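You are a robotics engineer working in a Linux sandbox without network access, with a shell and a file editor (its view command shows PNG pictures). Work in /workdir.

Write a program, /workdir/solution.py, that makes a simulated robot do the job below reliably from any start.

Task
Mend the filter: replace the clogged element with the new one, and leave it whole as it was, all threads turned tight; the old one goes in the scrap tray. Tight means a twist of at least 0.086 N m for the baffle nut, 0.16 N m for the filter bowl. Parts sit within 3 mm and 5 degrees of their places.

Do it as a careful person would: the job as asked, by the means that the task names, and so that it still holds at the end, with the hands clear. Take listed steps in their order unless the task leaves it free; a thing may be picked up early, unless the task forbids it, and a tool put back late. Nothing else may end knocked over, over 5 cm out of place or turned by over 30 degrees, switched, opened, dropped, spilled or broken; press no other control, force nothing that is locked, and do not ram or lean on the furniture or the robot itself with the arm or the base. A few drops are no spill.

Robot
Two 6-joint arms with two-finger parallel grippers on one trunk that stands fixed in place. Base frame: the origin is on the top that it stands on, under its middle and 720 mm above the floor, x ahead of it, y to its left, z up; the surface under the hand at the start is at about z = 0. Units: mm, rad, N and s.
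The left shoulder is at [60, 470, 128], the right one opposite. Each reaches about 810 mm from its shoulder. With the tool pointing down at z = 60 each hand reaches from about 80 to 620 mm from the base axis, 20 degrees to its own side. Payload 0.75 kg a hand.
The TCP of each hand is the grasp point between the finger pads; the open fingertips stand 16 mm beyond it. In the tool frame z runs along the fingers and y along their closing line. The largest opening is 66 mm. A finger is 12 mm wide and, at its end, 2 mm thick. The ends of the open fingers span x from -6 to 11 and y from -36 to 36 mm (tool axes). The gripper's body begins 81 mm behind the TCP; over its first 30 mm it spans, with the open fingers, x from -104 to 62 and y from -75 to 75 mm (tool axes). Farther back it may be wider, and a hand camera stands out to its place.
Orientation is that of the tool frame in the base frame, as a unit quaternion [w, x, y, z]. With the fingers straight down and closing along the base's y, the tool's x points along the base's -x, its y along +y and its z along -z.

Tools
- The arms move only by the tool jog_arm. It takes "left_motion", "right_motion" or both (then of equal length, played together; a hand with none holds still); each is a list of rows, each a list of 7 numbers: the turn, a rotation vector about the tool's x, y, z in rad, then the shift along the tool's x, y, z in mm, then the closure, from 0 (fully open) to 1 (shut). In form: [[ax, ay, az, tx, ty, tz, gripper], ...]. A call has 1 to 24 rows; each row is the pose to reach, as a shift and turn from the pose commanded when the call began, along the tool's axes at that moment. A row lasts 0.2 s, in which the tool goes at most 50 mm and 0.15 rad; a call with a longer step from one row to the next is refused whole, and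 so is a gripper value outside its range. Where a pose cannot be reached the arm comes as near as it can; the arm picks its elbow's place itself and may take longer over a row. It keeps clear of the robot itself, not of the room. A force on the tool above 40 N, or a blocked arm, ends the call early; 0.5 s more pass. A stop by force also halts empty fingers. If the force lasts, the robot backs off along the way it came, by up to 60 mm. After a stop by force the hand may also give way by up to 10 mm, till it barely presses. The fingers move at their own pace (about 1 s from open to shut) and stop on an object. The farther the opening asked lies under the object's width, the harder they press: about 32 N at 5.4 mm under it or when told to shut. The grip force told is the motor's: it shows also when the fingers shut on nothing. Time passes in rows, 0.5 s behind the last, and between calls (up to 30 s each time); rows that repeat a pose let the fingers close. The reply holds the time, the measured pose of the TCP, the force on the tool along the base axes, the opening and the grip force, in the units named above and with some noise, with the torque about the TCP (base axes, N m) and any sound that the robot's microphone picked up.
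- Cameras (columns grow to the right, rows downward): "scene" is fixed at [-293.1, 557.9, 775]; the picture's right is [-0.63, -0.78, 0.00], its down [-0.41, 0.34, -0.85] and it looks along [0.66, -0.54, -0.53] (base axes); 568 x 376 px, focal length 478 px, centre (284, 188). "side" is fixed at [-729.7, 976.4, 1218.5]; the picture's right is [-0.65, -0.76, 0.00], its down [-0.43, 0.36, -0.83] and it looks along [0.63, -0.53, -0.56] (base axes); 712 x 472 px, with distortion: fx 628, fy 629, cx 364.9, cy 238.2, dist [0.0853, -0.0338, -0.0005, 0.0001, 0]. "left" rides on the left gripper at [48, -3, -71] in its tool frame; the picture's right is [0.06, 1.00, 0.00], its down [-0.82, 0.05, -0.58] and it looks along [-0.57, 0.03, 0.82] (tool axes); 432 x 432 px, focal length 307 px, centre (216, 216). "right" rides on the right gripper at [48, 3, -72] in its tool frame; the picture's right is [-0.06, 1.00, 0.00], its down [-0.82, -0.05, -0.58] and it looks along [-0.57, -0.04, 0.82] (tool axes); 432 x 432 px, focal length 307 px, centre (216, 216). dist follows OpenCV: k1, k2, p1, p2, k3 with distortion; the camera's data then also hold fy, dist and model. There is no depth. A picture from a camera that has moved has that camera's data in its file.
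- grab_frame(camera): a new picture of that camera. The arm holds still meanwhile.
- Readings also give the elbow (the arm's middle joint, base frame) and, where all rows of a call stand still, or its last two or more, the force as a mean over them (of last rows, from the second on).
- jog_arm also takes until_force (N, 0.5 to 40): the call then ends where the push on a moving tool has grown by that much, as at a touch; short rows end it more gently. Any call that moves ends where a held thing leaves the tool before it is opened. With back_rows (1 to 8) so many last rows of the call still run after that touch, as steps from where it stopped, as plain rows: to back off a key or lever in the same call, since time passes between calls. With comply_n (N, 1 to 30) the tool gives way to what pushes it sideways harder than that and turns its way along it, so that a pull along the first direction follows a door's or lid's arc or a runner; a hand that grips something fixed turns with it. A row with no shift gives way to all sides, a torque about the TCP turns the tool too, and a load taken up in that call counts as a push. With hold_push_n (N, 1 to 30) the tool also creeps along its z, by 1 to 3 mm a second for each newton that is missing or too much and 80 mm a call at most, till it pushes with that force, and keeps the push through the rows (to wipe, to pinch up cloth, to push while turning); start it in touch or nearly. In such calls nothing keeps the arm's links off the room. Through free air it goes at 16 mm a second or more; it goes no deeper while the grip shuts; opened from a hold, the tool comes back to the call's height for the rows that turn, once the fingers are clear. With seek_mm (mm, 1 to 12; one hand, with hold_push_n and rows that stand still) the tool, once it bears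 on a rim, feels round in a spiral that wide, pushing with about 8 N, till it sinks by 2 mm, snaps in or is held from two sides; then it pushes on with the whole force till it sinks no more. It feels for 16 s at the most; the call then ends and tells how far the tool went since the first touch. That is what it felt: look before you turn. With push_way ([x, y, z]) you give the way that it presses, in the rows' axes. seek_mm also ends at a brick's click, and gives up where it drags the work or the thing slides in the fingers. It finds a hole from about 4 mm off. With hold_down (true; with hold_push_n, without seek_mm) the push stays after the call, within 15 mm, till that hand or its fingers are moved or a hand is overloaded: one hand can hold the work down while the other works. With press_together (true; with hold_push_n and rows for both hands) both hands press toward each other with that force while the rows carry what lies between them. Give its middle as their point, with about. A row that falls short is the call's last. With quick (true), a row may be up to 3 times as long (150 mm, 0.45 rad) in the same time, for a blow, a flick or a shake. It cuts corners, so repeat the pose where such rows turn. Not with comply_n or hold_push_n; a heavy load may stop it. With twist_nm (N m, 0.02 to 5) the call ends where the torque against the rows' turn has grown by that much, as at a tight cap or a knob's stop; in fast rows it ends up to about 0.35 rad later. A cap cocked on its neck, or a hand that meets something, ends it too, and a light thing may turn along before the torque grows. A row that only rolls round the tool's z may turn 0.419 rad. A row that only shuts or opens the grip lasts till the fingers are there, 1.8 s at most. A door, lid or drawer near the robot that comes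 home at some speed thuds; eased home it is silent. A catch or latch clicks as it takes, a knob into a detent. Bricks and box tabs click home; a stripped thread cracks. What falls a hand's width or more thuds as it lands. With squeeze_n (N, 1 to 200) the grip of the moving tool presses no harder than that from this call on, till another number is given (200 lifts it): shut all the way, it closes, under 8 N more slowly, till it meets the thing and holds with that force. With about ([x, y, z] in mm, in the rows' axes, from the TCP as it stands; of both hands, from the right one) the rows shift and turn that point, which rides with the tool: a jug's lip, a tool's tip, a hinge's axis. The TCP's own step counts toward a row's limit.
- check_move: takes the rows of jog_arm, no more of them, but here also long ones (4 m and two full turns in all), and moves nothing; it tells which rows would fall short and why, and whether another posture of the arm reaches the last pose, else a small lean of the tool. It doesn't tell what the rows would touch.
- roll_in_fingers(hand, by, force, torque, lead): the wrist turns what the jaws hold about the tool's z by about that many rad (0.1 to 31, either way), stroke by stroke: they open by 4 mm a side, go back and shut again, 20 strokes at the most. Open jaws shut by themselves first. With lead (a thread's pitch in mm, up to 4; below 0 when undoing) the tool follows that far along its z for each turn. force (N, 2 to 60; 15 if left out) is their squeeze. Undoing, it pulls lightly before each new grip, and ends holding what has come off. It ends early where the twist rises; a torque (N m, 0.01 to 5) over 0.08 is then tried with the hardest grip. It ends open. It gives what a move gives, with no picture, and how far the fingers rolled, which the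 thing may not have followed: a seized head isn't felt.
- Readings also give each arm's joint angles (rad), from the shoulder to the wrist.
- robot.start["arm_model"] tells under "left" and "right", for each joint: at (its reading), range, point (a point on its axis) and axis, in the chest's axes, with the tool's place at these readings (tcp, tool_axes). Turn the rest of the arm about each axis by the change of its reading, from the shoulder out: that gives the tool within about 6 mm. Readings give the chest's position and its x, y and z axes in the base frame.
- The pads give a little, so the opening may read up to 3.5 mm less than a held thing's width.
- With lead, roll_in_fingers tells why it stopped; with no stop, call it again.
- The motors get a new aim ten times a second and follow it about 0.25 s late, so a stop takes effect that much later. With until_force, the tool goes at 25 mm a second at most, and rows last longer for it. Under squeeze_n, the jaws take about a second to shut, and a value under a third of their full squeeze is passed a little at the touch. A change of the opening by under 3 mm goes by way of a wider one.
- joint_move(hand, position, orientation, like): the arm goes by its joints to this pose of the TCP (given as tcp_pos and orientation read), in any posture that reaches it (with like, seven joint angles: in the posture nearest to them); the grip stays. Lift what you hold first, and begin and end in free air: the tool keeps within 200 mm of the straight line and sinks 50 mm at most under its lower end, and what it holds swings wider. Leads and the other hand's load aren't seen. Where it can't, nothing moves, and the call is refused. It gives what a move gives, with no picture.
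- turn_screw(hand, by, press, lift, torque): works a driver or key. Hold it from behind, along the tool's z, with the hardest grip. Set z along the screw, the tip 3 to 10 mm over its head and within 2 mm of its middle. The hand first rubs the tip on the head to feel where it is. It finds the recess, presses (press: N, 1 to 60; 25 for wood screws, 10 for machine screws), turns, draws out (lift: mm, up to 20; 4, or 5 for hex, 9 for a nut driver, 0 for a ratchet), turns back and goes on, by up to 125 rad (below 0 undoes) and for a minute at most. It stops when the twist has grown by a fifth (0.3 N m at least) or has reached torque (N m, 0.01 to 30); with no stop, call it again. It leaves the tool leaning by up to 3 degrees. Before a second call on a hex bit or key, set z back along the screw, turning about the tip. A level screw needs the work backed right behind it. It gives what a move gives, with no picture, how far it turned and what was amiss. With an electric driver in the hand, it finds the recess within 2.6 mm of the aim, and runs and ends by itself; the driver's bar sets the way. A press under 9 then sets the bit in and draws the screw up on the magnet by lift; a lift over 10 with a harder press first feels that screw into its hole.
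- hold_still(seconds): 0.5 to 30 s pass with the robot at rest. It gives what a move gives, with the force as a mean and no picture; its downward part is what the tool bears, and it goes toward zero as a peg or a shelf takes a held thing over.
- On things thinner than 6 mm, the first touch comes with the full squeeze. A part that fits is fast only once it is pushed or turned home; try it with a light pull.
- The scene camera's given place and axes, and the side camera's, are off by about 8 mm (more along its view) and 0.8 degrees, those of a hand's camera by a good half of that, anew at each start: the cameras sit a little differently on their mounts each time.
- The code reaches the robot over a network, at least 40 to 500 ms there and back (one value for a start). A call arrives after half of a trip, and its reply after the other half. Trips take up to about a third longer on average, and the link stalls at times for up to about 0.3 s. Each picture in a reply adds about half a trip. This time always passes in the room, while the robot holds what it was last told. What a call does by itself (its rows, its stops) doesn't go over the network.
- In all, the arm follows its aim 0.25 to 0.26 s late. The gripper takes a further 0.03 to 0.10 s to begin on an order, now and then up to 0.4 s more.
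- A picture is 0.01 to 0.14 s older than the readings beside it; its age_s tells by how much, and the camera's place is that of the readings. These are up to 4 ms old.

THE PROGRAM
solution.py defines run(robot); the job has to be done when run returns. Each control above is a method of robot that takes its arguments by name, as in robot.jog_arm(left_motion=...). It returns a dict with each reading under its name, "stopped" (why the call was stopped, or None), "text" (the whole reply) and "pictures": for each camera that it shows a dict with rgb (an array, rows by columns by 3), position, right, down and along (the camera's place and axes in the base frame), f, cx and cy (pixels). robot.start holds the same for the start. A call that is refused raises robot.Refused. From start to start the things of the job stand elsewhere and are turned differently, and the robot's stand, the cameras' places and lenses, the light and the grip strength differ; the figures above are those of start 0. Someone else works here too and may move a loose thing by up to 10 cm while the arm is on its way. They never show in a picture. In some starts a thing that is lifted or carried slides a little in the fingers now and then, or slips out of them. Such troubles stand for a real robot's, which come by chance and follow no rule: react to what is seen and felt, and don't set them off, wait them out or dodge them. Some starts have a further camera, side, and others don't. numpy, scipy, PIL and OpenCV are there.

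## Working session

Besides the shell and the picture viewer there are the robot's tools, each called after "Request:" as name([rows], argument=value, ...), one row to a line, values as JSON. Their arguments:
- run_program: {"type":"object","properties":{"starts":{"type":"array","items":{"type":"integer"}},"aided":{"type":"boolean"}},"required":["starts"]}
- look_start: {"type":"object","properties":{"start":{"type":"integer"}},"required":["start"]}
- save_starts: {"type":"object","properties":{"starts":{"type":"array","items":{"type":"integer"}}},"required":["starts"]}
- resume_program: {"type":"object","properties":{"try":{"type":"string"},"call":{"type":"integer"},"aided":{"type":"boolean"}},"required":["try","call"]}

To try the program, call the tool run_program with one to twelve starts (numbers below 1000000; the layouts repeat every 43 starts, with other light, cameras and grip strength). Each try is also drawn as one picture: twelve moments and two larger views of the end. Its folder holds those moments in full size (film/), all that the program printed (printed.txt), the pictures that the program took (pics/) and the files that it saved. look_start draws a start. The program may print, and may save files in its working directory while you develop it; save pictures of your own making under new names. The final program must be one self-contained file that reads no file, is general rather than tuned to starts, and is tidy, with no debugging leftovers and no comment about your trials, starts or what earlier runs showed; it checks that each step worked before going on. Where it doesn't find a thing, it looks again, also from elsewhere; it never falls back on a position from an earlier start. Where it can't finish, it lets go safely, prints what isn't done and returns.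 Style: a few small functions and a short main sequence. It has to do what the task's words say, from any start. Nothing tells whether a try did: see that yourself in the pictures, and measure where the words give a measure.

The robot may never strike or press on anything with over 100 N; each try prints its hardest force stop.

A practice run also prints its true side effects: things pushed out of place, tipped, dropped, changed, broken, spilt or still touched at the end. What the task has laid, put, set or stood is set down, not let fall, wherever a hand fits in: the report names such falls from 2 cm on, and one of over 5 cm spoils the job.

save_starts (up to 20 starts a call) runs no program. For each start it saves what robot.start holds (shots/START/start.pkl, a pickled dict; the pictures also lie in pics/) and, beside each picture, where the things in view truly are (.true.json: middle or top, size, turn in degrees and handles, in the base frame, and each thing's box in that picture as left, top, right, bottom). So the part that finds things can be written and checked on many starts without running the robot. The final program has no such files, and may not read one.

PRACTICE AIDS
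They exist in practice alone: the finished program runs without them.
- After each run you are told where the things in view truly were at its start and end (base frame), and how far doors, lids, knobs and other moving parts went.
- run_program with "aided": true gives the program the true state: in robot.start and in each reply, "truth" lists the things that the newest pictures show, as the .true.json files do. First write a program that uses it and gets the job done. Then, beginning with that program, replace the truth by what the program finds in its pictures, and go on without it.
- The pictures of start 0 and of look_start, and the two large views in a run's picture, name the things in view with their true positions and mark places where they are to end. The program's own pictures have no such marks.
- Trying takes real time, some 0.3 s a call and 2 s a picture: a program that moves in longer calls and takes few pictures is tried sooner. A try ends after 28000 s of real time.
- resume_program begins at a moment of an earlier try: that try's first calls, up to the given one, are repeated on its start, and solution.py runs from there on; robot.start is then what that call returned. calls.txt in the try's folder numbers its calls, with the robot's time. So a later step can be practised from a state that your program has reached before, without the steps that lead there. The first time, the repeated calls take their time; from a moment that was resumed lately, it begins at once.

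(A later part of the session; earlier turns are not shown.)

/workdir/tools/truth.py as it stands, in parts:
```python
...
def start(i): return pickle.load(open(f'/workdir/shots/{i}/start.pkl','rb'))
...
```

Request:
run_program(starts=[0], aided=true)

```text
start 0: the program ran to its end; ended at 23 s after 22 calls; force stops 0; side effects: none; picture: runs/004_start0/film.png
truly, at the start (base frame, mm): element middle [348.0, -191.0, 20.0], turned 90.0 degrees; baffle nut middle [283.0, -70.0, 102.0], turned -90.0 degrees; filter bowl middle [283.0, -70.0, 89.0], turned -90.0 degrees; clogged element middle [283.0, -70.0, 74.0], turned -90.0 degrees; scrap tray top [328.0, -340.0, 4.0], turned -90.0 degrees; finished rotor middle [318.0, 490.0, 95.0], turned -90.0 degrees; steel hub middle [458.0, 571.0, 28.0], turned -90.0 degrees; scrap tray middle [328.0, -340.0, 10.0], turned -90.0 degrees; moulded carrier middle [428.0, 320.0, 24.0], turned -90.0 degrees; leaflet middle [631.0, 530.0, 133.0], turned -90.0 degrees; aluminium sleeve middle [283.0, 320.0, 21.0], turned -90.0 degrees; leaflet middle [550.0, -224.0, 133.0], turned -81.0 degrees; yellow tray middle [308.0, 680.0, 10.0], turned -90.0 degrees
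truly, at the end (base frame, mm): element middle [348.0, -191.0, 20.0], turned 90.0 degrees; baffle nut middle [283.0, -70.0, 102.0], turned -90.0 degrees; filter bowl middle [283.0, -70.0, 89.0], turned -90.0 degrees; clogged element middle [283.0, -70.0, 74.0], turned -90.0 degrees; scrap tray top [328.0, -340.0, 4.0], turned -90.0 degrees; finished rotor middle [318.0, 490.0, 95.0], turned -90.0 degrees; scrap tray middle [328.0, -340.0, 10.0], turned -90.0 degrees; steel hub middle [458.0, 571.0, 28.0], turned -90.0 degrees; leaflet middle [550.0, -224.0, 133.0], turned -81.0 degrees; moulded carrier middle [428.0, 320.0, 24.0], turned -90.0 degrees; leaflet middle [631.0, 530.0, 133.0], turned -90.0 degrees; aluminium sleeve middle [283.0, 320.0, 21.0], turned -90.0 degrees; yellow tray middle [308.0, 680.0, 10.0], turned -90.0 degrees
go right [ 334 -404  290] -> [333.2, -404.9, 287.4] [-0.11  0.34 -0.  ] [-6.0, -2.5, -8.1] [0.14, -0.31, 0.01] None [] 0.9
t: 0.9
left_tcp_pos: [397.1, 470.4, 281.4]
left_orientation: [-0.004, -0.001, 1.0, -0.002]
left_ft_force: [3.3, -1.0, 3.1]
left_torque: [0.1, 0.28, 0.01]
left_finger_gap: 66.0
left_gripper_force: 0.1
left_joint angles: [-0.003, -0.054, 0.0, 1.457, 0.003, 1.749, -0.002]
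left_elbow: [103.2, 470.0, 431.1]
right_tcp_pos: [333.2, -404.9, 287.4]
right_orientation: [-0.008, -0.001, 1.0, -0.003]
right_ft_force: [-6.0, -2.5, -8.1]
right_torque: [0.14, -0.31, 0.01]
right_finger_gap: 66.0
right_gripper_force: 0.1
right_joint angles: [0.236, -0.232, 0.0, 1.623, -0.002, 1.768, 0.234]
right_elbow: [48.9, -472.9, 434.0]
right joints allow a turn about the tool's z of: [2.793, -3.142]
chest position: [-0.0, -0.1, 128.0]
chest axes: [[1.0, 0.0, 0.0], [0.0, 1.0, 0.0], [0.0, 0.0, 1.0]]
go right [ 330 -240  250] -> [330.0, -240.2, 255.7] [ 0.1  -0.28 -0.33] [1.4, 0.8, 5.4] [-0.17, 0.2, -0.17] None [] 2.8
taken
go right [ 400 -140  220] -> [396.9, -143.6, 218.0] [-0.91  0.05 -0.16] [-6.7, -8.9, -4.3] [-0.08, 0.16, -0.1] None [] 4.9
go right [ 410 -300  220] -> [413.4, -295.9, 215.8] [-0.94  0.44 -0.05] [8.1, 6.7, 3.4] [-0.24, 0.18, -0.14] None [] 7.1
go right [283 -70 230] -> [286.1, -74.1, 227.5] [-0.8  -0.57  0.  ] [-7.3, -14.3, -8.0] [0.14, -0.13, -0.01] None [] 9.8
go right [283 -70 170] -> [285.8, -70.3, 169.8] [-0.8  -0.34  0.11] [3.7, 5.9, 4.7] [-0.26, 0.05, 0.01] None [] 11.4
go right [230 -70 170] -> [235.1, -67.7, 156.8] [-2.06  0.11  0.  ] [5.6, 14.4, 2.9] [-0.31, 0.07, 0.02] None [] 13.1
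go right [283 -70 170] -> [281.2, -71.1, 167.4] [-0.69 -0.41 -0.32] [-7.5, -13.7, -5.6] [0.33, -0.09, -0.02] None [] 15.9
go right [ 243 -140  170] -> [243.5, -138.3, 162.7] [-1.65  0.1  -0.06] [4.7, 10.8, 3.8] [-0.28, 0.06, 0.01] None [] 17.8
go right [ 243 -140  100] -> [245.2, -139.8, 105.6] [-0.11 -0.73 -0.06] [0.3, 2.8, 4.8] [-0.25, 0.07, 0.04] None [] 19.4
go right [ 243 -140   60] -> [244.4, -140.5, 53.8] [-1.83  0.26  0.31] [4.4, 10.0, -2.5] [-0.19, 0.05, 0.0] None [] 21.7
```

```bash
cd /workdir; ls runs/004_start0 runs/004_start0/*/; cat runs/004_start0/calls.txt | cut -c1-200 | head; cat > tools/mont.py <<'E'
import sys,cv2,numpy as np,os
# mont.py out cols scale files...
out=sys.argv[1]; cols=int(sys.argv[2]); sc=float(sys.argv[3]); fs=sys.argv[4:]
ims=[]
for f in fs:
    im=cv2.imread(f); im=cv2.resize(im,None,fx=sc,fy=sc,interpolation=cv2.INTER_CUBIC if sc>1 else cv2.INTER_AREA)
    cv2.putText(im,os.path.basename(f)[:-4],(3,14),0,0.5,(0,255,255),1); ims.append(im)
h=max(i.shape[0] for i in ims); w=max(i.shape[1] for i in ims)
rows=(len(ims)+cols-1)//cols
m=np.zeros((rows*h,cols*w,3),np.uint8)
for k,i in enumerate(ims): m[k//cols*h:k//cols*h+i.shape[0],k%cols*w:k%cols*w+i.shape[1]]=i
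cv2.imwrite(out,m)
E
python3 tools/mont.py v/m.png 3 1.4 $(ls runs/004_start0/pics/*right.png | tail -n 10| head -n 10)
```

```text
runs/004_start0:
calls.txt
film
film.png
log.pkl
pics
printed.txt
solution.py

runs/004_start0/film/:
00_0s.png
01_0s.png
02_5s.png
03_5s.png
04_11s.png
05_11s.png
06_18s.png
07_18s.png
08_23s.png
09_23s.png
10_23s.png
11_23s.png

runs/004_start0/pics/:
000_left.json
000_left.png
000_right.json
000_right.png
000_scene.json
000_scene.png
000_side.json
000_side.png
003_right.json
003_right.png
005_right.json
005_right.png
008_right.json
008_right.png
010_right.json
010_right.png
013_right.json
013_right.png
015_right.json
015_right.png
017_right.json
017_right.png
020_right.json
020_right.png
022_right.json
022_right.png
024_right.json
024_right.png
025_scene.json
025_scene.png
1 0.9 s jog_arm
2 2.8 s jog_arm
3 3.1 s grab_frame
4 4.9 s jog_arm
5 5.2 s grab_frame
6 7.1 s jog_arm
7 7.4 s grab_frame
8 9.8 s jog_arm
9 10.1 s grab_frame
10 11.4 s jog_arm
```

View /workdir/v/m.png

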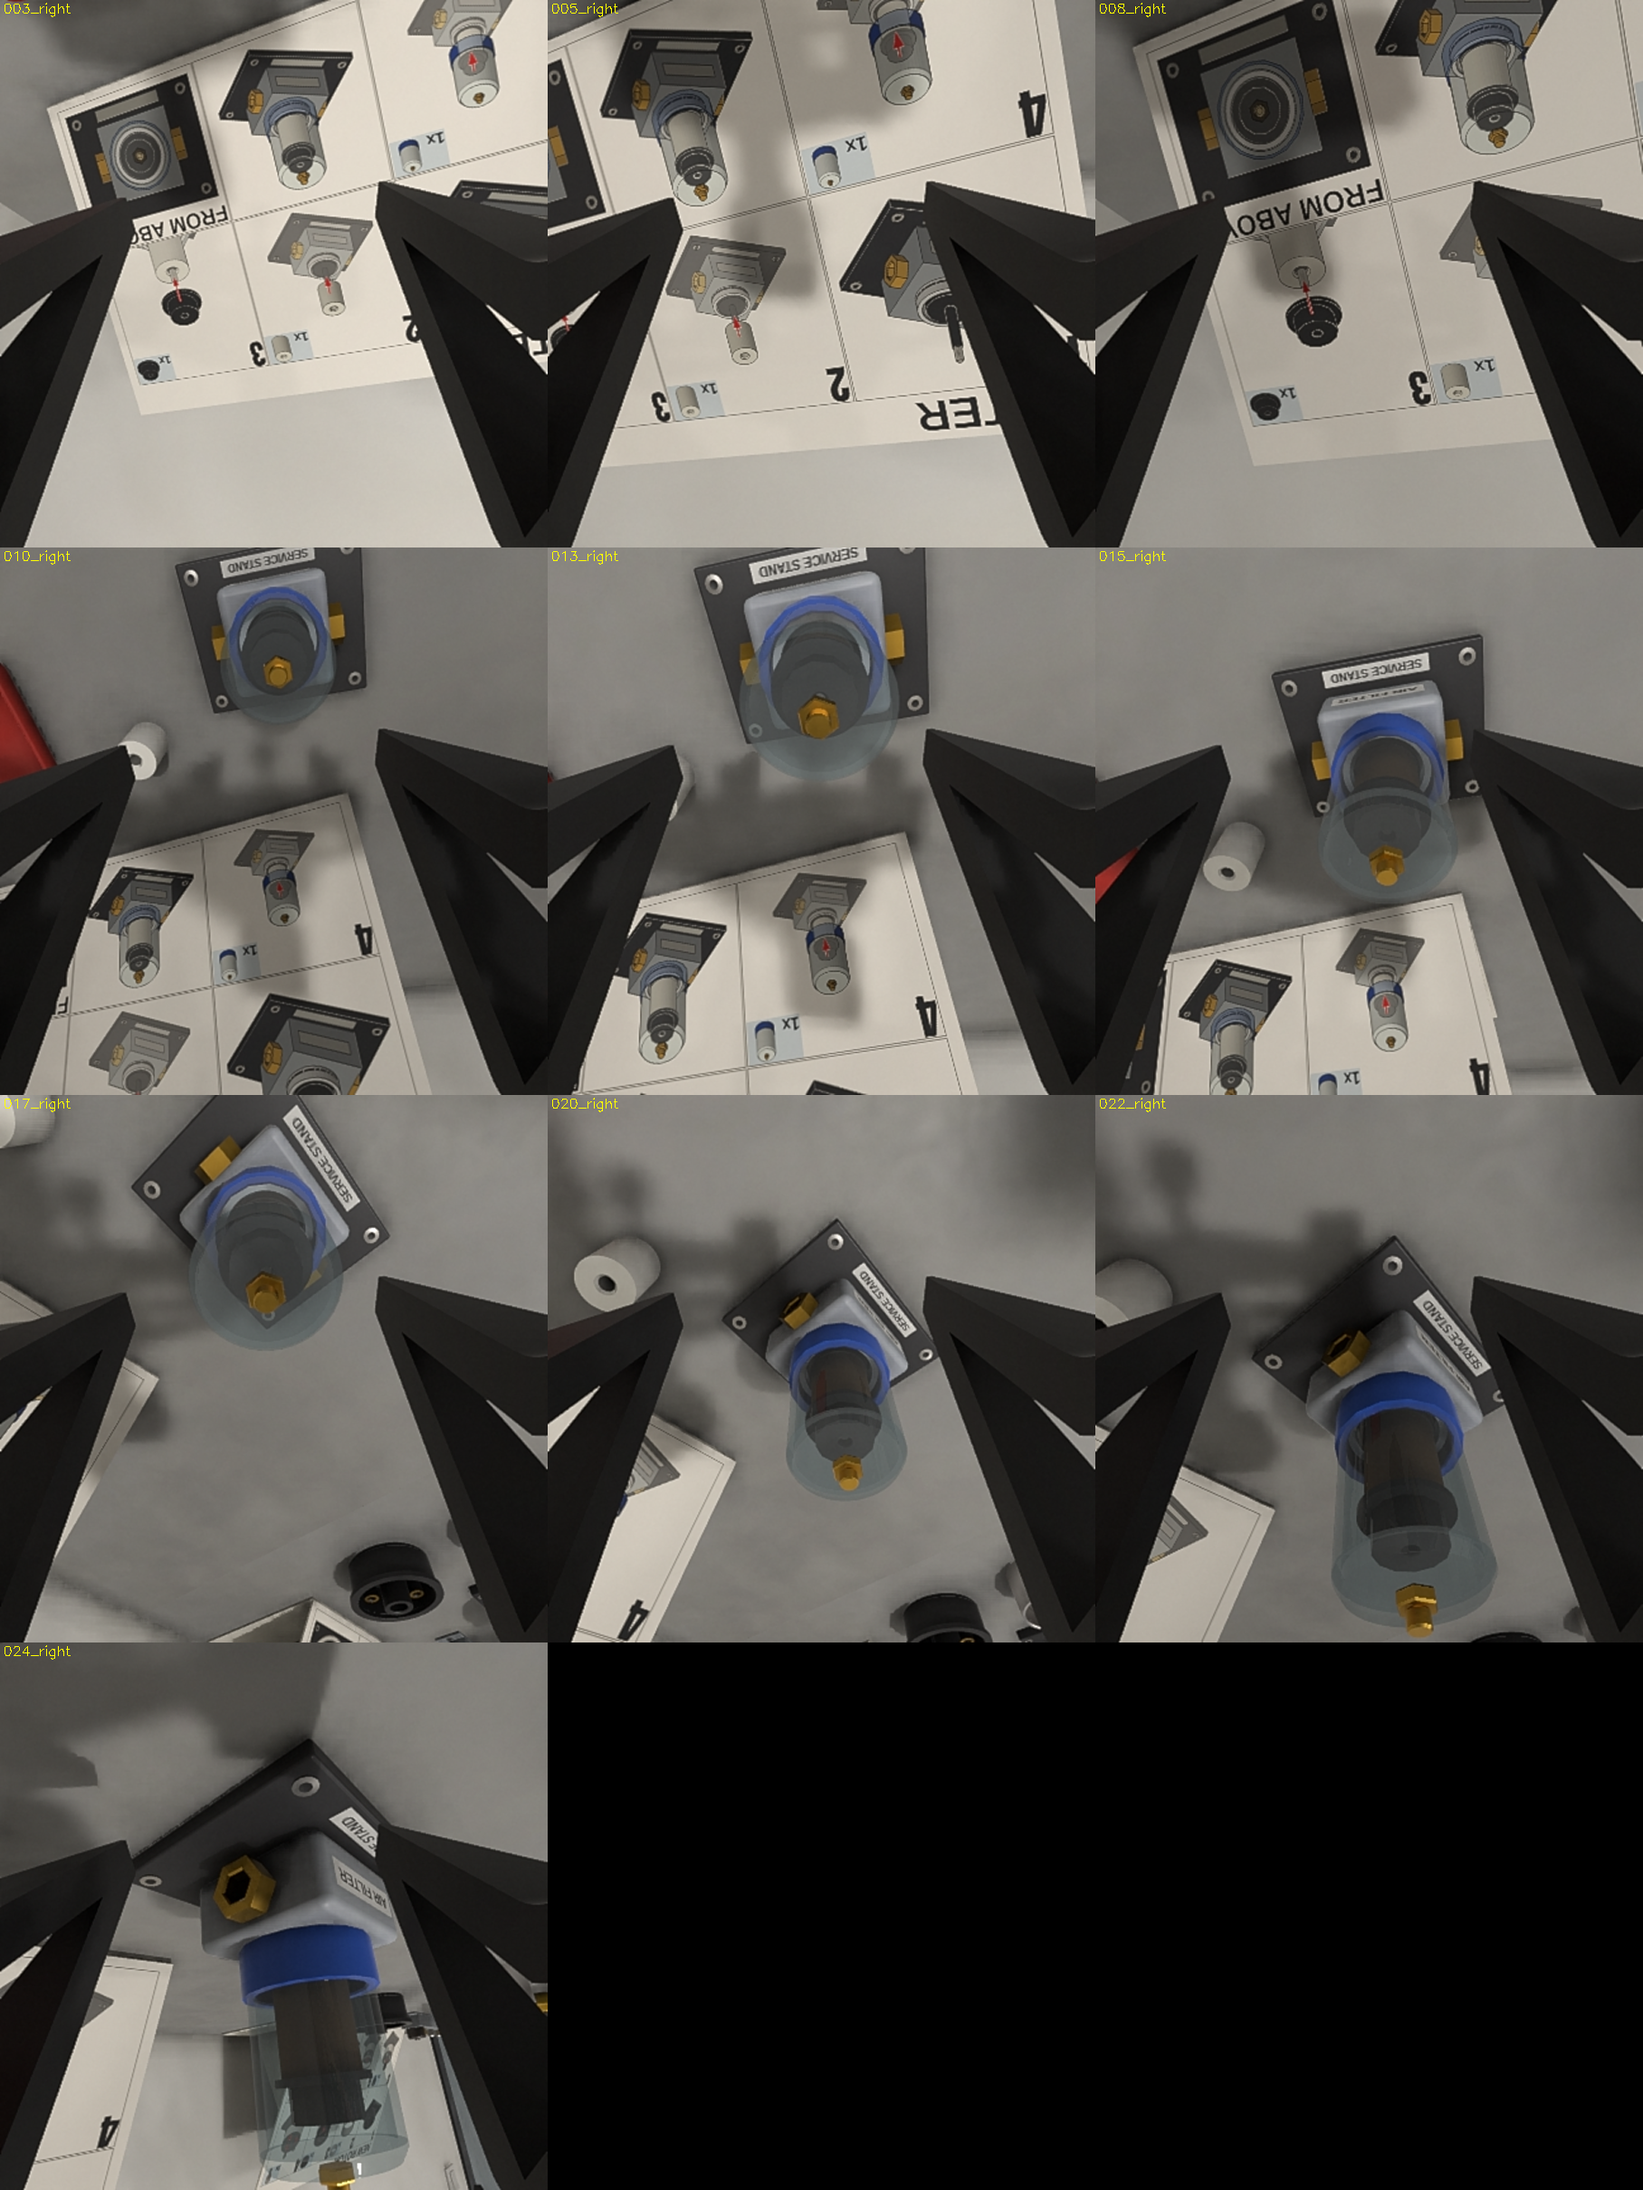

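```bash
cd /workdir; python3 -c "
import cv2,numpy as np
a=cv2.imread('runs/004_start0/pics/015_right.png')[50:290,110:330]
b=cv2.imread('runs/004_start0/pics/020_right.png')[90:330,115:335]
m=np.hstack([cv2.resize(x,None,fx=3.5,fy=3.5,interpolation=cv2.INTER_CUBIC) for x in (a,b)])
cv2.imwrite('v/m.png',np.clip(m*1.4,0,255).astype(np.uint8))
import pickle
L=pickle.load(open('runs/004_start0/log.pkl','rb'))
print({k:(v if k not in('pictures','truth') else '') for k,v in L[3].items()}); print(L[3]['truth'][:2])
"
```

```text
{'stopped': None, 'text': 'taken', 'taken': '', 'truth': '', 'pictures': ''}
[{'name': 'element', 'centre': [348.0, -191.0, 20.0], 'size': [32.0, 32.0, 40.0], 'yaw': 90.0, 'tilt': 0, 'foot_top_z': [0.0, 40.0]}, {'name': 'baffle nut', 'centre': [283.0, -70.0, 102.0], 'size': [38.0, 38.0, 16.0], 'yaw': -90.0, 'tilt': 0, 'foot_top_z': [94.0, 110.0]}]
```

View /workdir/v/m.png

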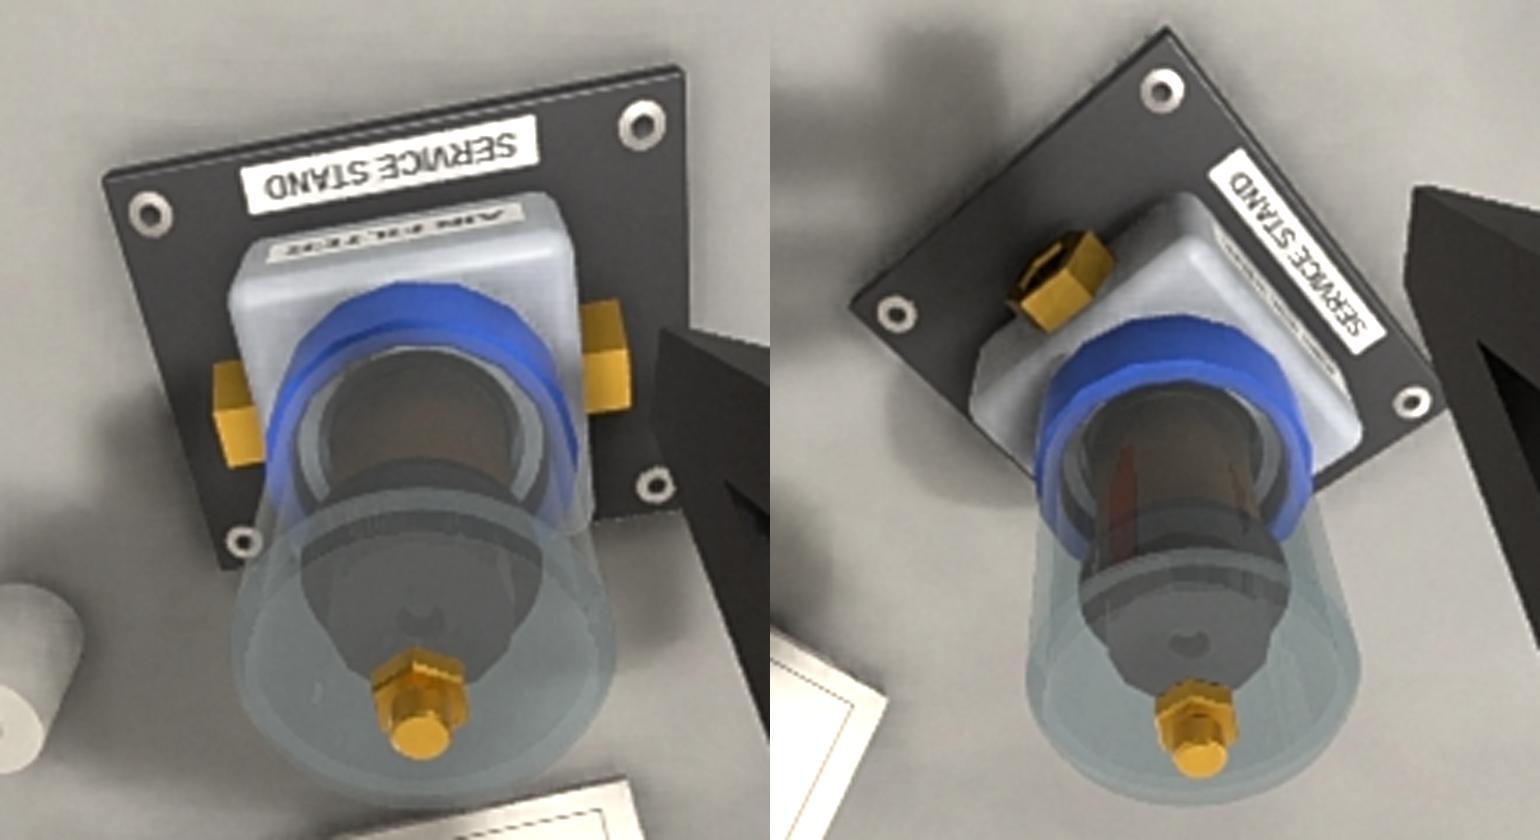

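```bash
cd /workdir; cat > tools/cam.py <<'E'
import numpy as np, cv2, json, pickle
from scipy.spatial.transform import Rotation as Rot
def load(f):
    p=json.load(open(f[:-4]+'.json')); p={k:(np.array(v) if isinstance(v,list) else v) for k,v in p.items()}
    p['rgb']=cv2.imread(f)[...,::-1].copy(); return p
def axes(p): return np.column_stack([p['right'],p['down'],p['along']])
def proj(p,X,R=None,c=None):
    R=axes(p) if R is None else R; c=p['position'] if c is None else c
    q=(np.asarray(X,float)-c)@R
    return np.stack([p['cx']+p['f']*q[...,0]/q[...,2],p['cy']+p['f']*q[...,1]/q[...,2]],-1)
def plan(p,c,z,half=90,res=0.5):
    g=np.arange(-half,half,res); X,Y=np.meshgrid(c[0]+g,c[1]+g,indexing='ij')
    uv=proj(p,np.stack([X,Y,X*0+z],-1)).astype(np.float32)-0.5
    return cv2.remap(p['rgb'],uv[...,0],uv[...,1],cv2.INTER_CUBIC)
E
cat > /tmp/a.py <<'E'
import sys; sys.path.insert(0,'/workdir/tools')
from cam import *
from scipy import ndimage as ni
for n in ['010','013','015','017','020','022','024']:
    p=load(f'runs/004_start0/pics/{n}_right.png')
    t=plan(p,(283,-70),8).mean(2)
    r=np.hypot(*np.mgrid[-16:17,-16:17])*.5
    k=((r>2.3)&(r<4.5)).astype(np.float32)
    m=cv2.matchTemplate(np.pad(t,16,'edge').astype(np.float32),k,cv2.TM_CCOEFF_NORMED)
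    pk=np.argwhere((m==ni.maximum_filter(m,15))&(m>0.6))
    print(n,[(tuple((q*.5-90).tolist()),round(float(m[tuple(q)]),2)) for q in pk])
E
python3 /tmp/a.py
```

```text
010 [((-31.5, -57.5), 0.79), ((37.0, 50.0), 0.87), ((48.5, -48.5), 0.85)]
013 [((-32.0, -56.5), 0.79), ((35.0, 50.5), 0.87), ((47.0, -47.5), 0.7)]
015 [((-47.0, 47.5), 0.85), ((-35.0, -50.0), 0.87), ((32.5, 57.0), 0.87), ((44.5, -41.0), 0.71)]
017 [((-38.0, 43.0), 0.83), ((41.0, 53.0), 0.62), ((52.5, -45.0), 0.87)]
020 [((-47.5, 44.5), 0.83), ((-35.5, -52.5), 0.8), ((44.0, -42.5), 0.86)]
022 [((-38.0, -53.0), 0.8), ((41.5, -42.0), 0.83)]
024 [((-39.5, -53.0), 0.79), ((46.0, -36.0), 0.74)]
```

```bash
cd /workdir; cat > tools/ba.py <<'E'
import sys; sys.path.insert(0,'/workdir/tools')
from cam import *
from scipy import ndimage as ni
from scipy.optimize import least_squares
D0=dict(sx=40,sy=49,sr=4.7,si=2.2,sz=8.5,px=48,py=57,pz=8,l0=-46,l1=-35,ly=29,cr=29,c0=42,c1=58,dz=135,dr=4)
def line(a,b,n,out,ch=0):
    a,b=np.array(a,float),np.array(b,float); t=(np.arange(n)+.5)[:,None]/n
    return np.hstack([a+(b-a)*t,np.tile((b-a)/np.linalg.norm(b-a),(n,1)),np.tile(out,(n,1)),np.full((n,1),ch)])
def circ(c,r,n,s,ch=0,a0=0,span=2*np.pi):
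    a=a0+((np.arange(n)+.5)/n-.5)*span; u=np.stack([np.cos(a),np.sin(a),0*a],1)
    return np.hstack([np.array(c)+r*u,np.stack([-np.sin(a),np.cos(a),0*a],1),s*u,np.full((n,1),ch)])
def model(D,cam):
    E=[]
    for i in(-1,1):
        for j in(-1,1):
            c=(i*D['sx'],j*D['sy'],D['sz']); E+=[circ(c,D['sr'],12,-1),circ(c,D['si'],6,1)]
        z=0 if cam[0]*i>48 else D['pz']; E.append(line((i*D['px'],-54,z),(i*D['px'],54,z),24,(i,0,0)))
        z=0 if cam[1]*i>57 else D['pz']; E.append(line((-45,i*D['py'],z),(45,i*D['py'],z),24,(0,i,0)))
        E.append(line((D['l0']+1,i*D['ly'],D['pz']),(D['l1']-1,i*D['ly'],D['pz']),4,(0,-i,0)))
    E.append(line((D['l0'],-27,D['pz']),(D['l0'],27,D['pz']),16,(1,0,0)))
    E.append(line((D['l1'],-27,D['pz']),(D['l1'],27,D['pz']),16,(-1,0,0)))
    E.append(circ((0,0,D['c0']),D['cr'],30,1,0,np.arctan2(cam[1],cam[0]),1.8*np.arccos(min(.99,29/np.hypot(*cam[:2])))))
    E.append(circ((0,0,D['dz']),D['dr'],16,-1,1,np.arctan2(-cam[1],-cam[0]),3.0))
    return np.vstack(E)
def visible(E,cam):
    X=E[:,:3]; ok=np.ones(len(X),bool)
    for z in np.arange(10,124,2.):
        Q=X+(cam-X)*((z-X[:,2])/(cam[2]-X[:,2]))[:,None]
        ins=((abs(Q[:,0])<33)&(abs(Q[:,1])<33))|((abs(Q[:,0])<12)&(abs(Q[:,1])<42)) if z<42 else np.hypot(Q[:,0],Q[:,1])<28.5
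        ok&=~(ins&(z>X[:,2]+1))
    return ok
def fingers():
    m=np.zeros((432,432),np.uint8)
    cv2.fillPoly(m,[np.array([(0,185),(102,150),(113,180),(25,432),(0,432)]),np.array([(432,170),(298,138),(290,170),(395,432),(432,432)])],1); return m
def chans(p):
    f=p['rgb'].astype(np.float32); return [f.mean(2),f[...,0]-f[...,2]]
def measure(p,E,R,c,w):
    uv=proj(p,E[:,:3],R,c); t=proj(p,E[:,:3]+.1*E[:,3:6],R,c)-uv; o=proj(p,E[:,:3]+.1*E[:,6:9],R,c)-uv
    n=np.stack([-t[:,1],t[:,0]],1); n/=np.linalg.norm(n,axis=1)[:,None]; n*=np.sign((n*o).sum(1))[:,None]
    s=np.arange(-w-.5,w+.51,.1); P=uv[:,None]+s[None,:,None]*n[:,None]-.5
    C=chans(p); pr=np.array([ni.map_coordinates(ni.gaussian_filter(x,.6),[P[...,1],P[...,0]],order=3,mode='nearest') for x in C])[E[:,9].astype(int),np.arange(len(E))]
    g=pr[:,10:]-pr[:,:-10]; k=g.argmax(1); ok=(g.max(1)>4)&(k>0)&(k<g.shape[1]-1)&(uv.min(1)>3)&(uv.max(1)<429)
    q=np.clip(uv,0,431).astype(int); ok&=fingers()[q[:,1],q[:,0]]==0
    return uv+n*s[5:-5][k][:,None],n,ok
def init(p,F,D):
    t=plan(p,F,8).mean(2); r=np.hypot(*np.mgrid[-16:17,-16:17])*.5
    m=cv2.matchTemplate(np.pad(t,16,'edge').astype(np.float32),((r>2.3)&(r<4.5)).astype(np.float32),cv2.TM_CCOEFF_NORMED)
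    pk=np.argwhere((m==ni.maximum_filter(m,15))&(m>0.6))*.5-90
    uv=proj(p,np.c_[pk+F[:2],np.full(len(pk),8)]); X=np.c_[np.sign(pk)*[D['sx'],D['sy']],np.full(len(pk),8)]
    R0=axes(p); c0=p['position']-F
    f=lambda x:np.r_[(proj(p,X,Rot.from_rotvec(x[:3]).as_matrix()@R0,c0+x[3:])-uv).ravel()*2,x[:3]/[.04,.04,.1],x[3:]/6]
    return least_squares(f,np.zeros(6)).x
if __name__=='__main__':
    F=np.array([283,-70,0.]); D=dict(D0)
    P=[load(f'/workdir/runs/004_start0/pics/{n}_right.png') for n in ['010','013','015','017','020','022','024']]
    xs=np.array([init(p,F,D) for p in P])
    pose=lambda p,x:(Rot.from_rotvec(x[:3]).as_matrix()@axes(p),p['position']-F+x[3:])
    keys=[k for k in D if k not in('dz',)]
    for w in (8,8,6,4,3,2,2):
        M=[]
        for p,x in zip(P,xs):
            R,c=pose(p,x); E=model(D,c); m,n,ok=measure(p,E,R,c,w); ok&=visible(E,c); M.append((m,n,ok,c))
        def f(v):
            d=dict(D); d.update(zip(keys,v[:len(keys)])); out=[(v[:len(keys)]-[D0[k] for k in keys])/(2 if w>3 else 20)]
            for p,x,(m,n,ok,c) in zip(P,v[len(keys):].reshape(-1,6),M):
                out.append((((proj(p,model(d,c)[:,:3],*pose(p,x))-m)*n).sum(1))[ok])
            return np.concatenate(out)
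        r=least_squares(f,np.r_[[D[k] for k in keys],xs.ravel()],loss='cauchy',f_scale=w/4,x_scale='jac',max_nfev=15)
        D.update(zip(keys,r.x)); xs=r.x[len(keys):].reshape(-1,6)
        print(w,np.median(abs(r.fun)),{k:round(float(v),2) for k,v in D.items()})
    print(np.c_[np.degrees(xs[:,:3]),xs[:,3:]].round(2))
    ims=[]
    for p,x,(m,n,ok,c) in zip(P,xs,M):
        im=cv2.resize(p['rgb'],None,fx=2,fy=2,interpolation=cv2.INTER_CUBIC)
        for q,o in zip(proj(p,model(D,c)[:,:3],*pose(p,x)),ok): cv2.circle(im,tuple((q*2).astype(int)),1,(0,255,0) if o else (255,0,0),-1)
        ims.append(im[:680,200:700,::-1])
    cv2.imwrite('/workdir/v/m.png',np.hstack([ims[1],ims[2],ims[4]]))
E
time python3 tools/ba.py
```

```text
8 0.1606441064815002 {'sx': 40.35, 'sy': 50.03, 'sr': 4.43, 'si': 2.07, 'sz': 8.38, 'px': 48.82, 'py': 58.58, 'pz': 7.14, 'l0': -45.72, 'l1': -36.57, 'ly': 29.64, 'cr': 28.37, 'c0': 40.58, 'c1': 58.0, 'dz': 135.0, 'dr': 1.46}
8 0.16364116750975843 {'sx': 41.29, 'sy': 51.23, 'sr': 4.52, 'si': 2.1, 'sz': 8.59, 'px': 49.97, 'py': 59.99, 'pz': 7.55, 'l0': -46.83, 'l1': -37.47, 'ly': 30.35, 'cr': 29.17, 'c0': 41.82, 'c1': 58.0, 'dz': 135.0, 'dr': 2.25}
6 0.1294888276108036 {'sx': 41.13, 'sy': 51.11, 'sr': 4.58, 'si': 2.17, 'sz': 8.77, 'px': 49.8, 'py': 59.78, 'pz': 7.68, 'l0': -46.66, 'l1': -37.32, 'ly': 30.24, 'cr': 28.76, 'c0': 41.9, 'c1': 58.0, 'dz': 135.0, 'dr': 3.35}
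4 0.12808630764800505 {'sx': 41.16, 'sy': 51.2, 'sr': 4.59, 'si': 2.19, 'sz': 8.58, 'px': 49.88, 'py': 59.86, 'pz': 7.47, 'l0': -46.7, 'l1': -37.36, 'ly': 30.28, 'cr': 28.7, 'c0': 41.81, 'c1': 58.0, 'dz': 135.0, 'dr': 3.74}
3 0.11123711440534849 {'sx': 41.21, 'sy': 51.28, 'sr': 4.6, 'si': 2.19, 'sz': 8.43, 'px': 49.97, 'py': 59.96, 'pz': 7.3, 'l0': -46.76, 'l1': -37.41, 'ly': 30.34, 'cr': 28.74, 'c0': 41.72, 'c1': 58.0, 'dz': 135.0, 'dr': 3.74}
2 0.10490157870098143 {'sx': 41.21, 'sy': 51.27, 'sr': 4.6, 'si': 2.18, 'sz': 8.33, 'px': 50.0, 'py': 59.97, 'pz': 7.15, 'l0': -46.76, 'l1': -37.4, 'ly': 30.33, 'cr': 28.76, 'c0': 41.7, 'c1': 58.0, 'dz': 135.0, 'dr': 3.65}
2 0.10280268482713699 {'sx': 41.21, 'sy': 51.27, 'sr': 4.6, 'si': 2.19, 'sz': 8.33, 'px': 50.0, 'py': 59.97, 'pz': 7.18, 'l0': -46.77, 'l1': -37.41, 'ly': 30.33, 'cr': 28.75, 'c0': 41.69, 'c1': 58.0, 'dz': 135.0, 'dr': 3.65}
[[ 0.56  1.14 -6.47  2.2   6.33 10.73]
 [ 0.51  1.43 -6.77  3.81  6.63 10.88]
 [ 0.13  1.27 -6.89  3.87  7.76 10.99]
 [ 0.29  2.   -6.8  -4.88  1.94 10.87]
 [ 0.31  1.84 -6.98 -6.2   1.54 10.41]
 [ 0.5   1.87 -7.21 -6.54  1.    9.59]
 [ 1.62  4.62 -6.49 -7.94 -2.33  7.34]]
real	0m12.976s
user	0m17.874s
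sys	0m0.144s
```

View /workdir/v/m.png

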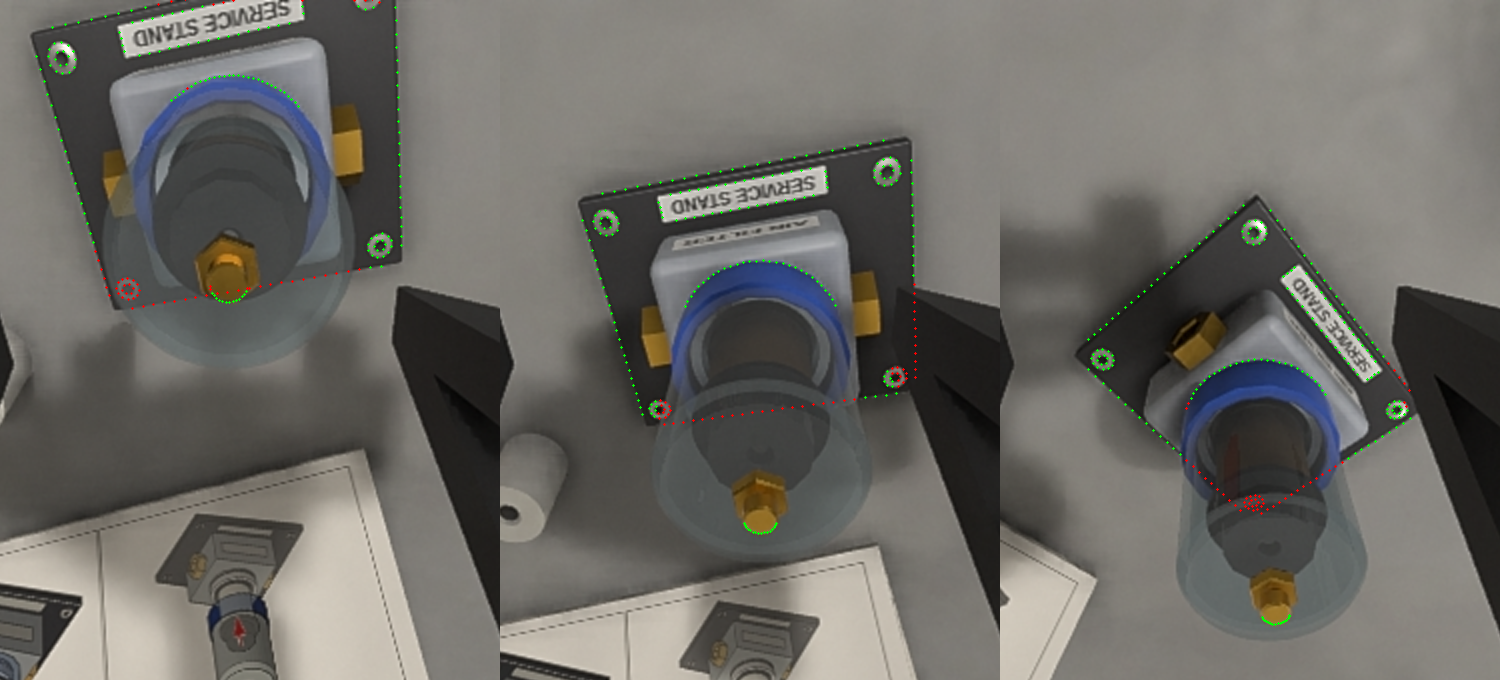

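```bash
cd /workdir; cat > tools/kin.py <<'E'
import numpy as np, pickle
from scipy.spatial.transform import Rotation as Rot
def rot(q): return Rot.from_quat([q[1],q[2],q[3],q[0]]).as_matrix()
def expm(w): return Rot.from_rotvec(w).as_matrix()
def logm(R): return Rot.from_matrix(R).as_rotvec()
DOWN=np.diag([-1.,1,-1])
def Rz(a): return expm([0,0,a])
def Ry(a): return expm([0,a,0])
USE=[0,1,3,4,5,6]
class Kin:
    def __init__(s,start,name):
        m=start['arm_model'][name]; s.at=np.array(m['at'])[USE]; s.pt=np.array(m['point'])[USE]+[0,0,128]; s.ax=np.array(m['axis'])[USE]
        s.ax/=np.linalg.norm(s.ax,axis=1)[:,None]
        s.p=np.array(m['tcp'])+[0,0,128]; s.R=Rot.from_matrix(np.array(m['tool_axes']).T).as_matrix()
    def fk(s,q):
        R=np.eye(3); t=np.zeros(3); A=[];P=[]
        for a,p,d in zip(s.ax,s.pt,q-s.at):
            A.append(R@a); P.append(R@p+t); E=expm(a*d); t=R@(p-E@p)+t; R=R@E
        p=R@s.p+t; A=np.array(A)
        return p,R@s.R,np.vstack([np.cross(A,p-np.array(P)).T,A.T])
    def ik(s,p,R,q):
        q=np.array(q,float)
        for _ in range(30):
            a,B,J=s.fk(q); d=np.linalg.solve(J,np.r_[p-a,logm(R@B.T)]); q+=d*min(1,.3/max(1e-9,abs(d).max()))
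            if abs(d).max()<1e-7: break
        return q
E
(cat tools/kin.py; cat <<'E'
LOG=[]
class Arm:
    def __init__(s,robot,name):
        s.r=robot; s.n=name; s.last=robot.start; s.k=Kin(robot.start,name)
        s.p=np.array(robot.start[name+'_tcp_pos']); s.R=rot(robot.start[name+'_orientation']); s.g=0
    def go(s,p,R=None,g=None,step=40,pic=False,tag='',**k):
        R=s.R if R is None else R; g=s.g if g is None else g
        d=s.R.T@(np.array(p)-s.p); w=logm(s.R.T@R)
        n=int(max(1,np.ceil(np.linalg.norm(d)/step),np.ceil(np.linalg.norm(w)/0.14)))
        rows=[[*(w*i/n),*(d*i/n),g] for i in range(1,n+1)]; rows+=[rows[-1]]*3
        o=s.r.jog_arm(**{s.n+'_motion':np.array(rows).tolist()},**k)
        s.p=np.array(p,float); s.R=R; s.g=g; s.last=o; o['cmd']=(s.p,s.R,g); o['tag']=tag; o['row']=rows[-1]
        if pic: o['pictures']=s.r.grab_frame(camera=s.n)['pictures']
        LOG.append(o)
        return o
def run(robot):
    R=Arm(robot,'right'); LOG.append(robot.start)
    R.go([283,-70,230],Rz(.5)@DOWN)
    for a in (-.6,0,.6,1.2,1.8,2.4,1.8,1.2,.6,0):
        R.go(np.array([283,-70,170])-Rz(a)@[30,0,0],Rz(a)@DOWN,pic=True,tag='roll')
    R.go([253,-70,170],DOWN)
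    q0=R.k.ik(R.p,R.R,np.array(R.last['right_joint angles'])[USE])
    for j in range(6):
        amp=[.03,.03,.03,.08,.08,.1][j]
        for i,x in enumerate(np.r_[np.linspace(0,1,5)[1:],np.linspace(1,-1,13)[1:],np.linspace(-1,1,13)[1:],0]):
            q=q0.copy(); q[j]+=x*amp; p,M,_=R.k.fk(q); R.go(p,M,tag=f'j{j}',pic=i%2==1)
    R.go([200,-200,170],DOWN,pic=True,tag='fin')
    for g in (.2,.4,.6,.8,.95,1): R.go(R.p,g=g,pic=True,tag='fin')
    pickle.dump(LOG,open('log.pkl','wb'))
E
) > solution.py
```

```text
(no output)
```

Request:
run_program(starts=[0], aided=true)

```text
start 0: the program ran to its end; ended at 368 s after 294 calls; force stops 0; side effects: none; picture: runs/005_start0/film.png
truly, at the start (base frame, mm): element middle [348.0, -191.0, 20.0], turned 90.0 degrees; baffle nut middle [283.0, -70.0, 102.0], turned -90.0 degrees; filter bowl middle [283.0, -70.0, 89.0], turned -90.0 degrees; clogged element middle [283.0, -70.0, 74.0], turned -90.0 degrees; scrap tray top [328.0, -340.0, 4.0], turned -90.0 degrees; finished rotor middle [318.0, 490.0, 95.0], turned -90.0 degrees; steel hub middle [458.0, 571.0, 28.0], turned -90.0 degrees; scrap tray middle [328.0, -340.0, 10.0], turned -90.0 degrees; moulded carrier middle [428.0, 320.0, 24.0], turned -90.0 degrees; leaflet middle [631.0, 530.0, 133.0], turned -90.0 degrees; aluminium sleeve middle [283.0, 320.0, 21.0], turned -90.0 degrees; leaflet middle [550.0, -224.0, 133.0], turned -81.0 degrees; yellow tray middle [308.0, 680.0, 10.0], turned -90.0 degrees
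truly, at the end (base frame, mm): element middle [348.0, -191.0, 20.0], turned 90.0 degrees; baffle nut middle [283.0, -70.0, 102.0], turned -90.0 degrees; filter bowl middle [283.0, -70.0, 89.0], turned -90.0 degrees; clogged element middle [283.0, -70.0, 74.0], turned -90.0 degrees; scrap tray top [328.0, -340.0, 4.0], turned -90.0 degrees; finished rotor middle [318.0, 490.0, 95.0], turned -90.0 degrees; scrap tray middle [328.0, -340.0, 10.0], turned -90.0 degrees; steel hub middle [458.0, 571.0, 28.0], turned -90.0 degrees; moulded carrier middle [428.0, 320.0, 24.0], turned -90.0 degrees; leaflet middle [631.0, 530.0, 133.0], turned -90.0 degrees; aluminium sleeve middle [283.0, 320.0, 21.0], turned -90.0 degrees; leaflet middle [550.0, -224.0, 133.0], turned -81.0 degrees; yellow tray middle [308.0, 680.0, 10.0], turned -90.0 degrees
```

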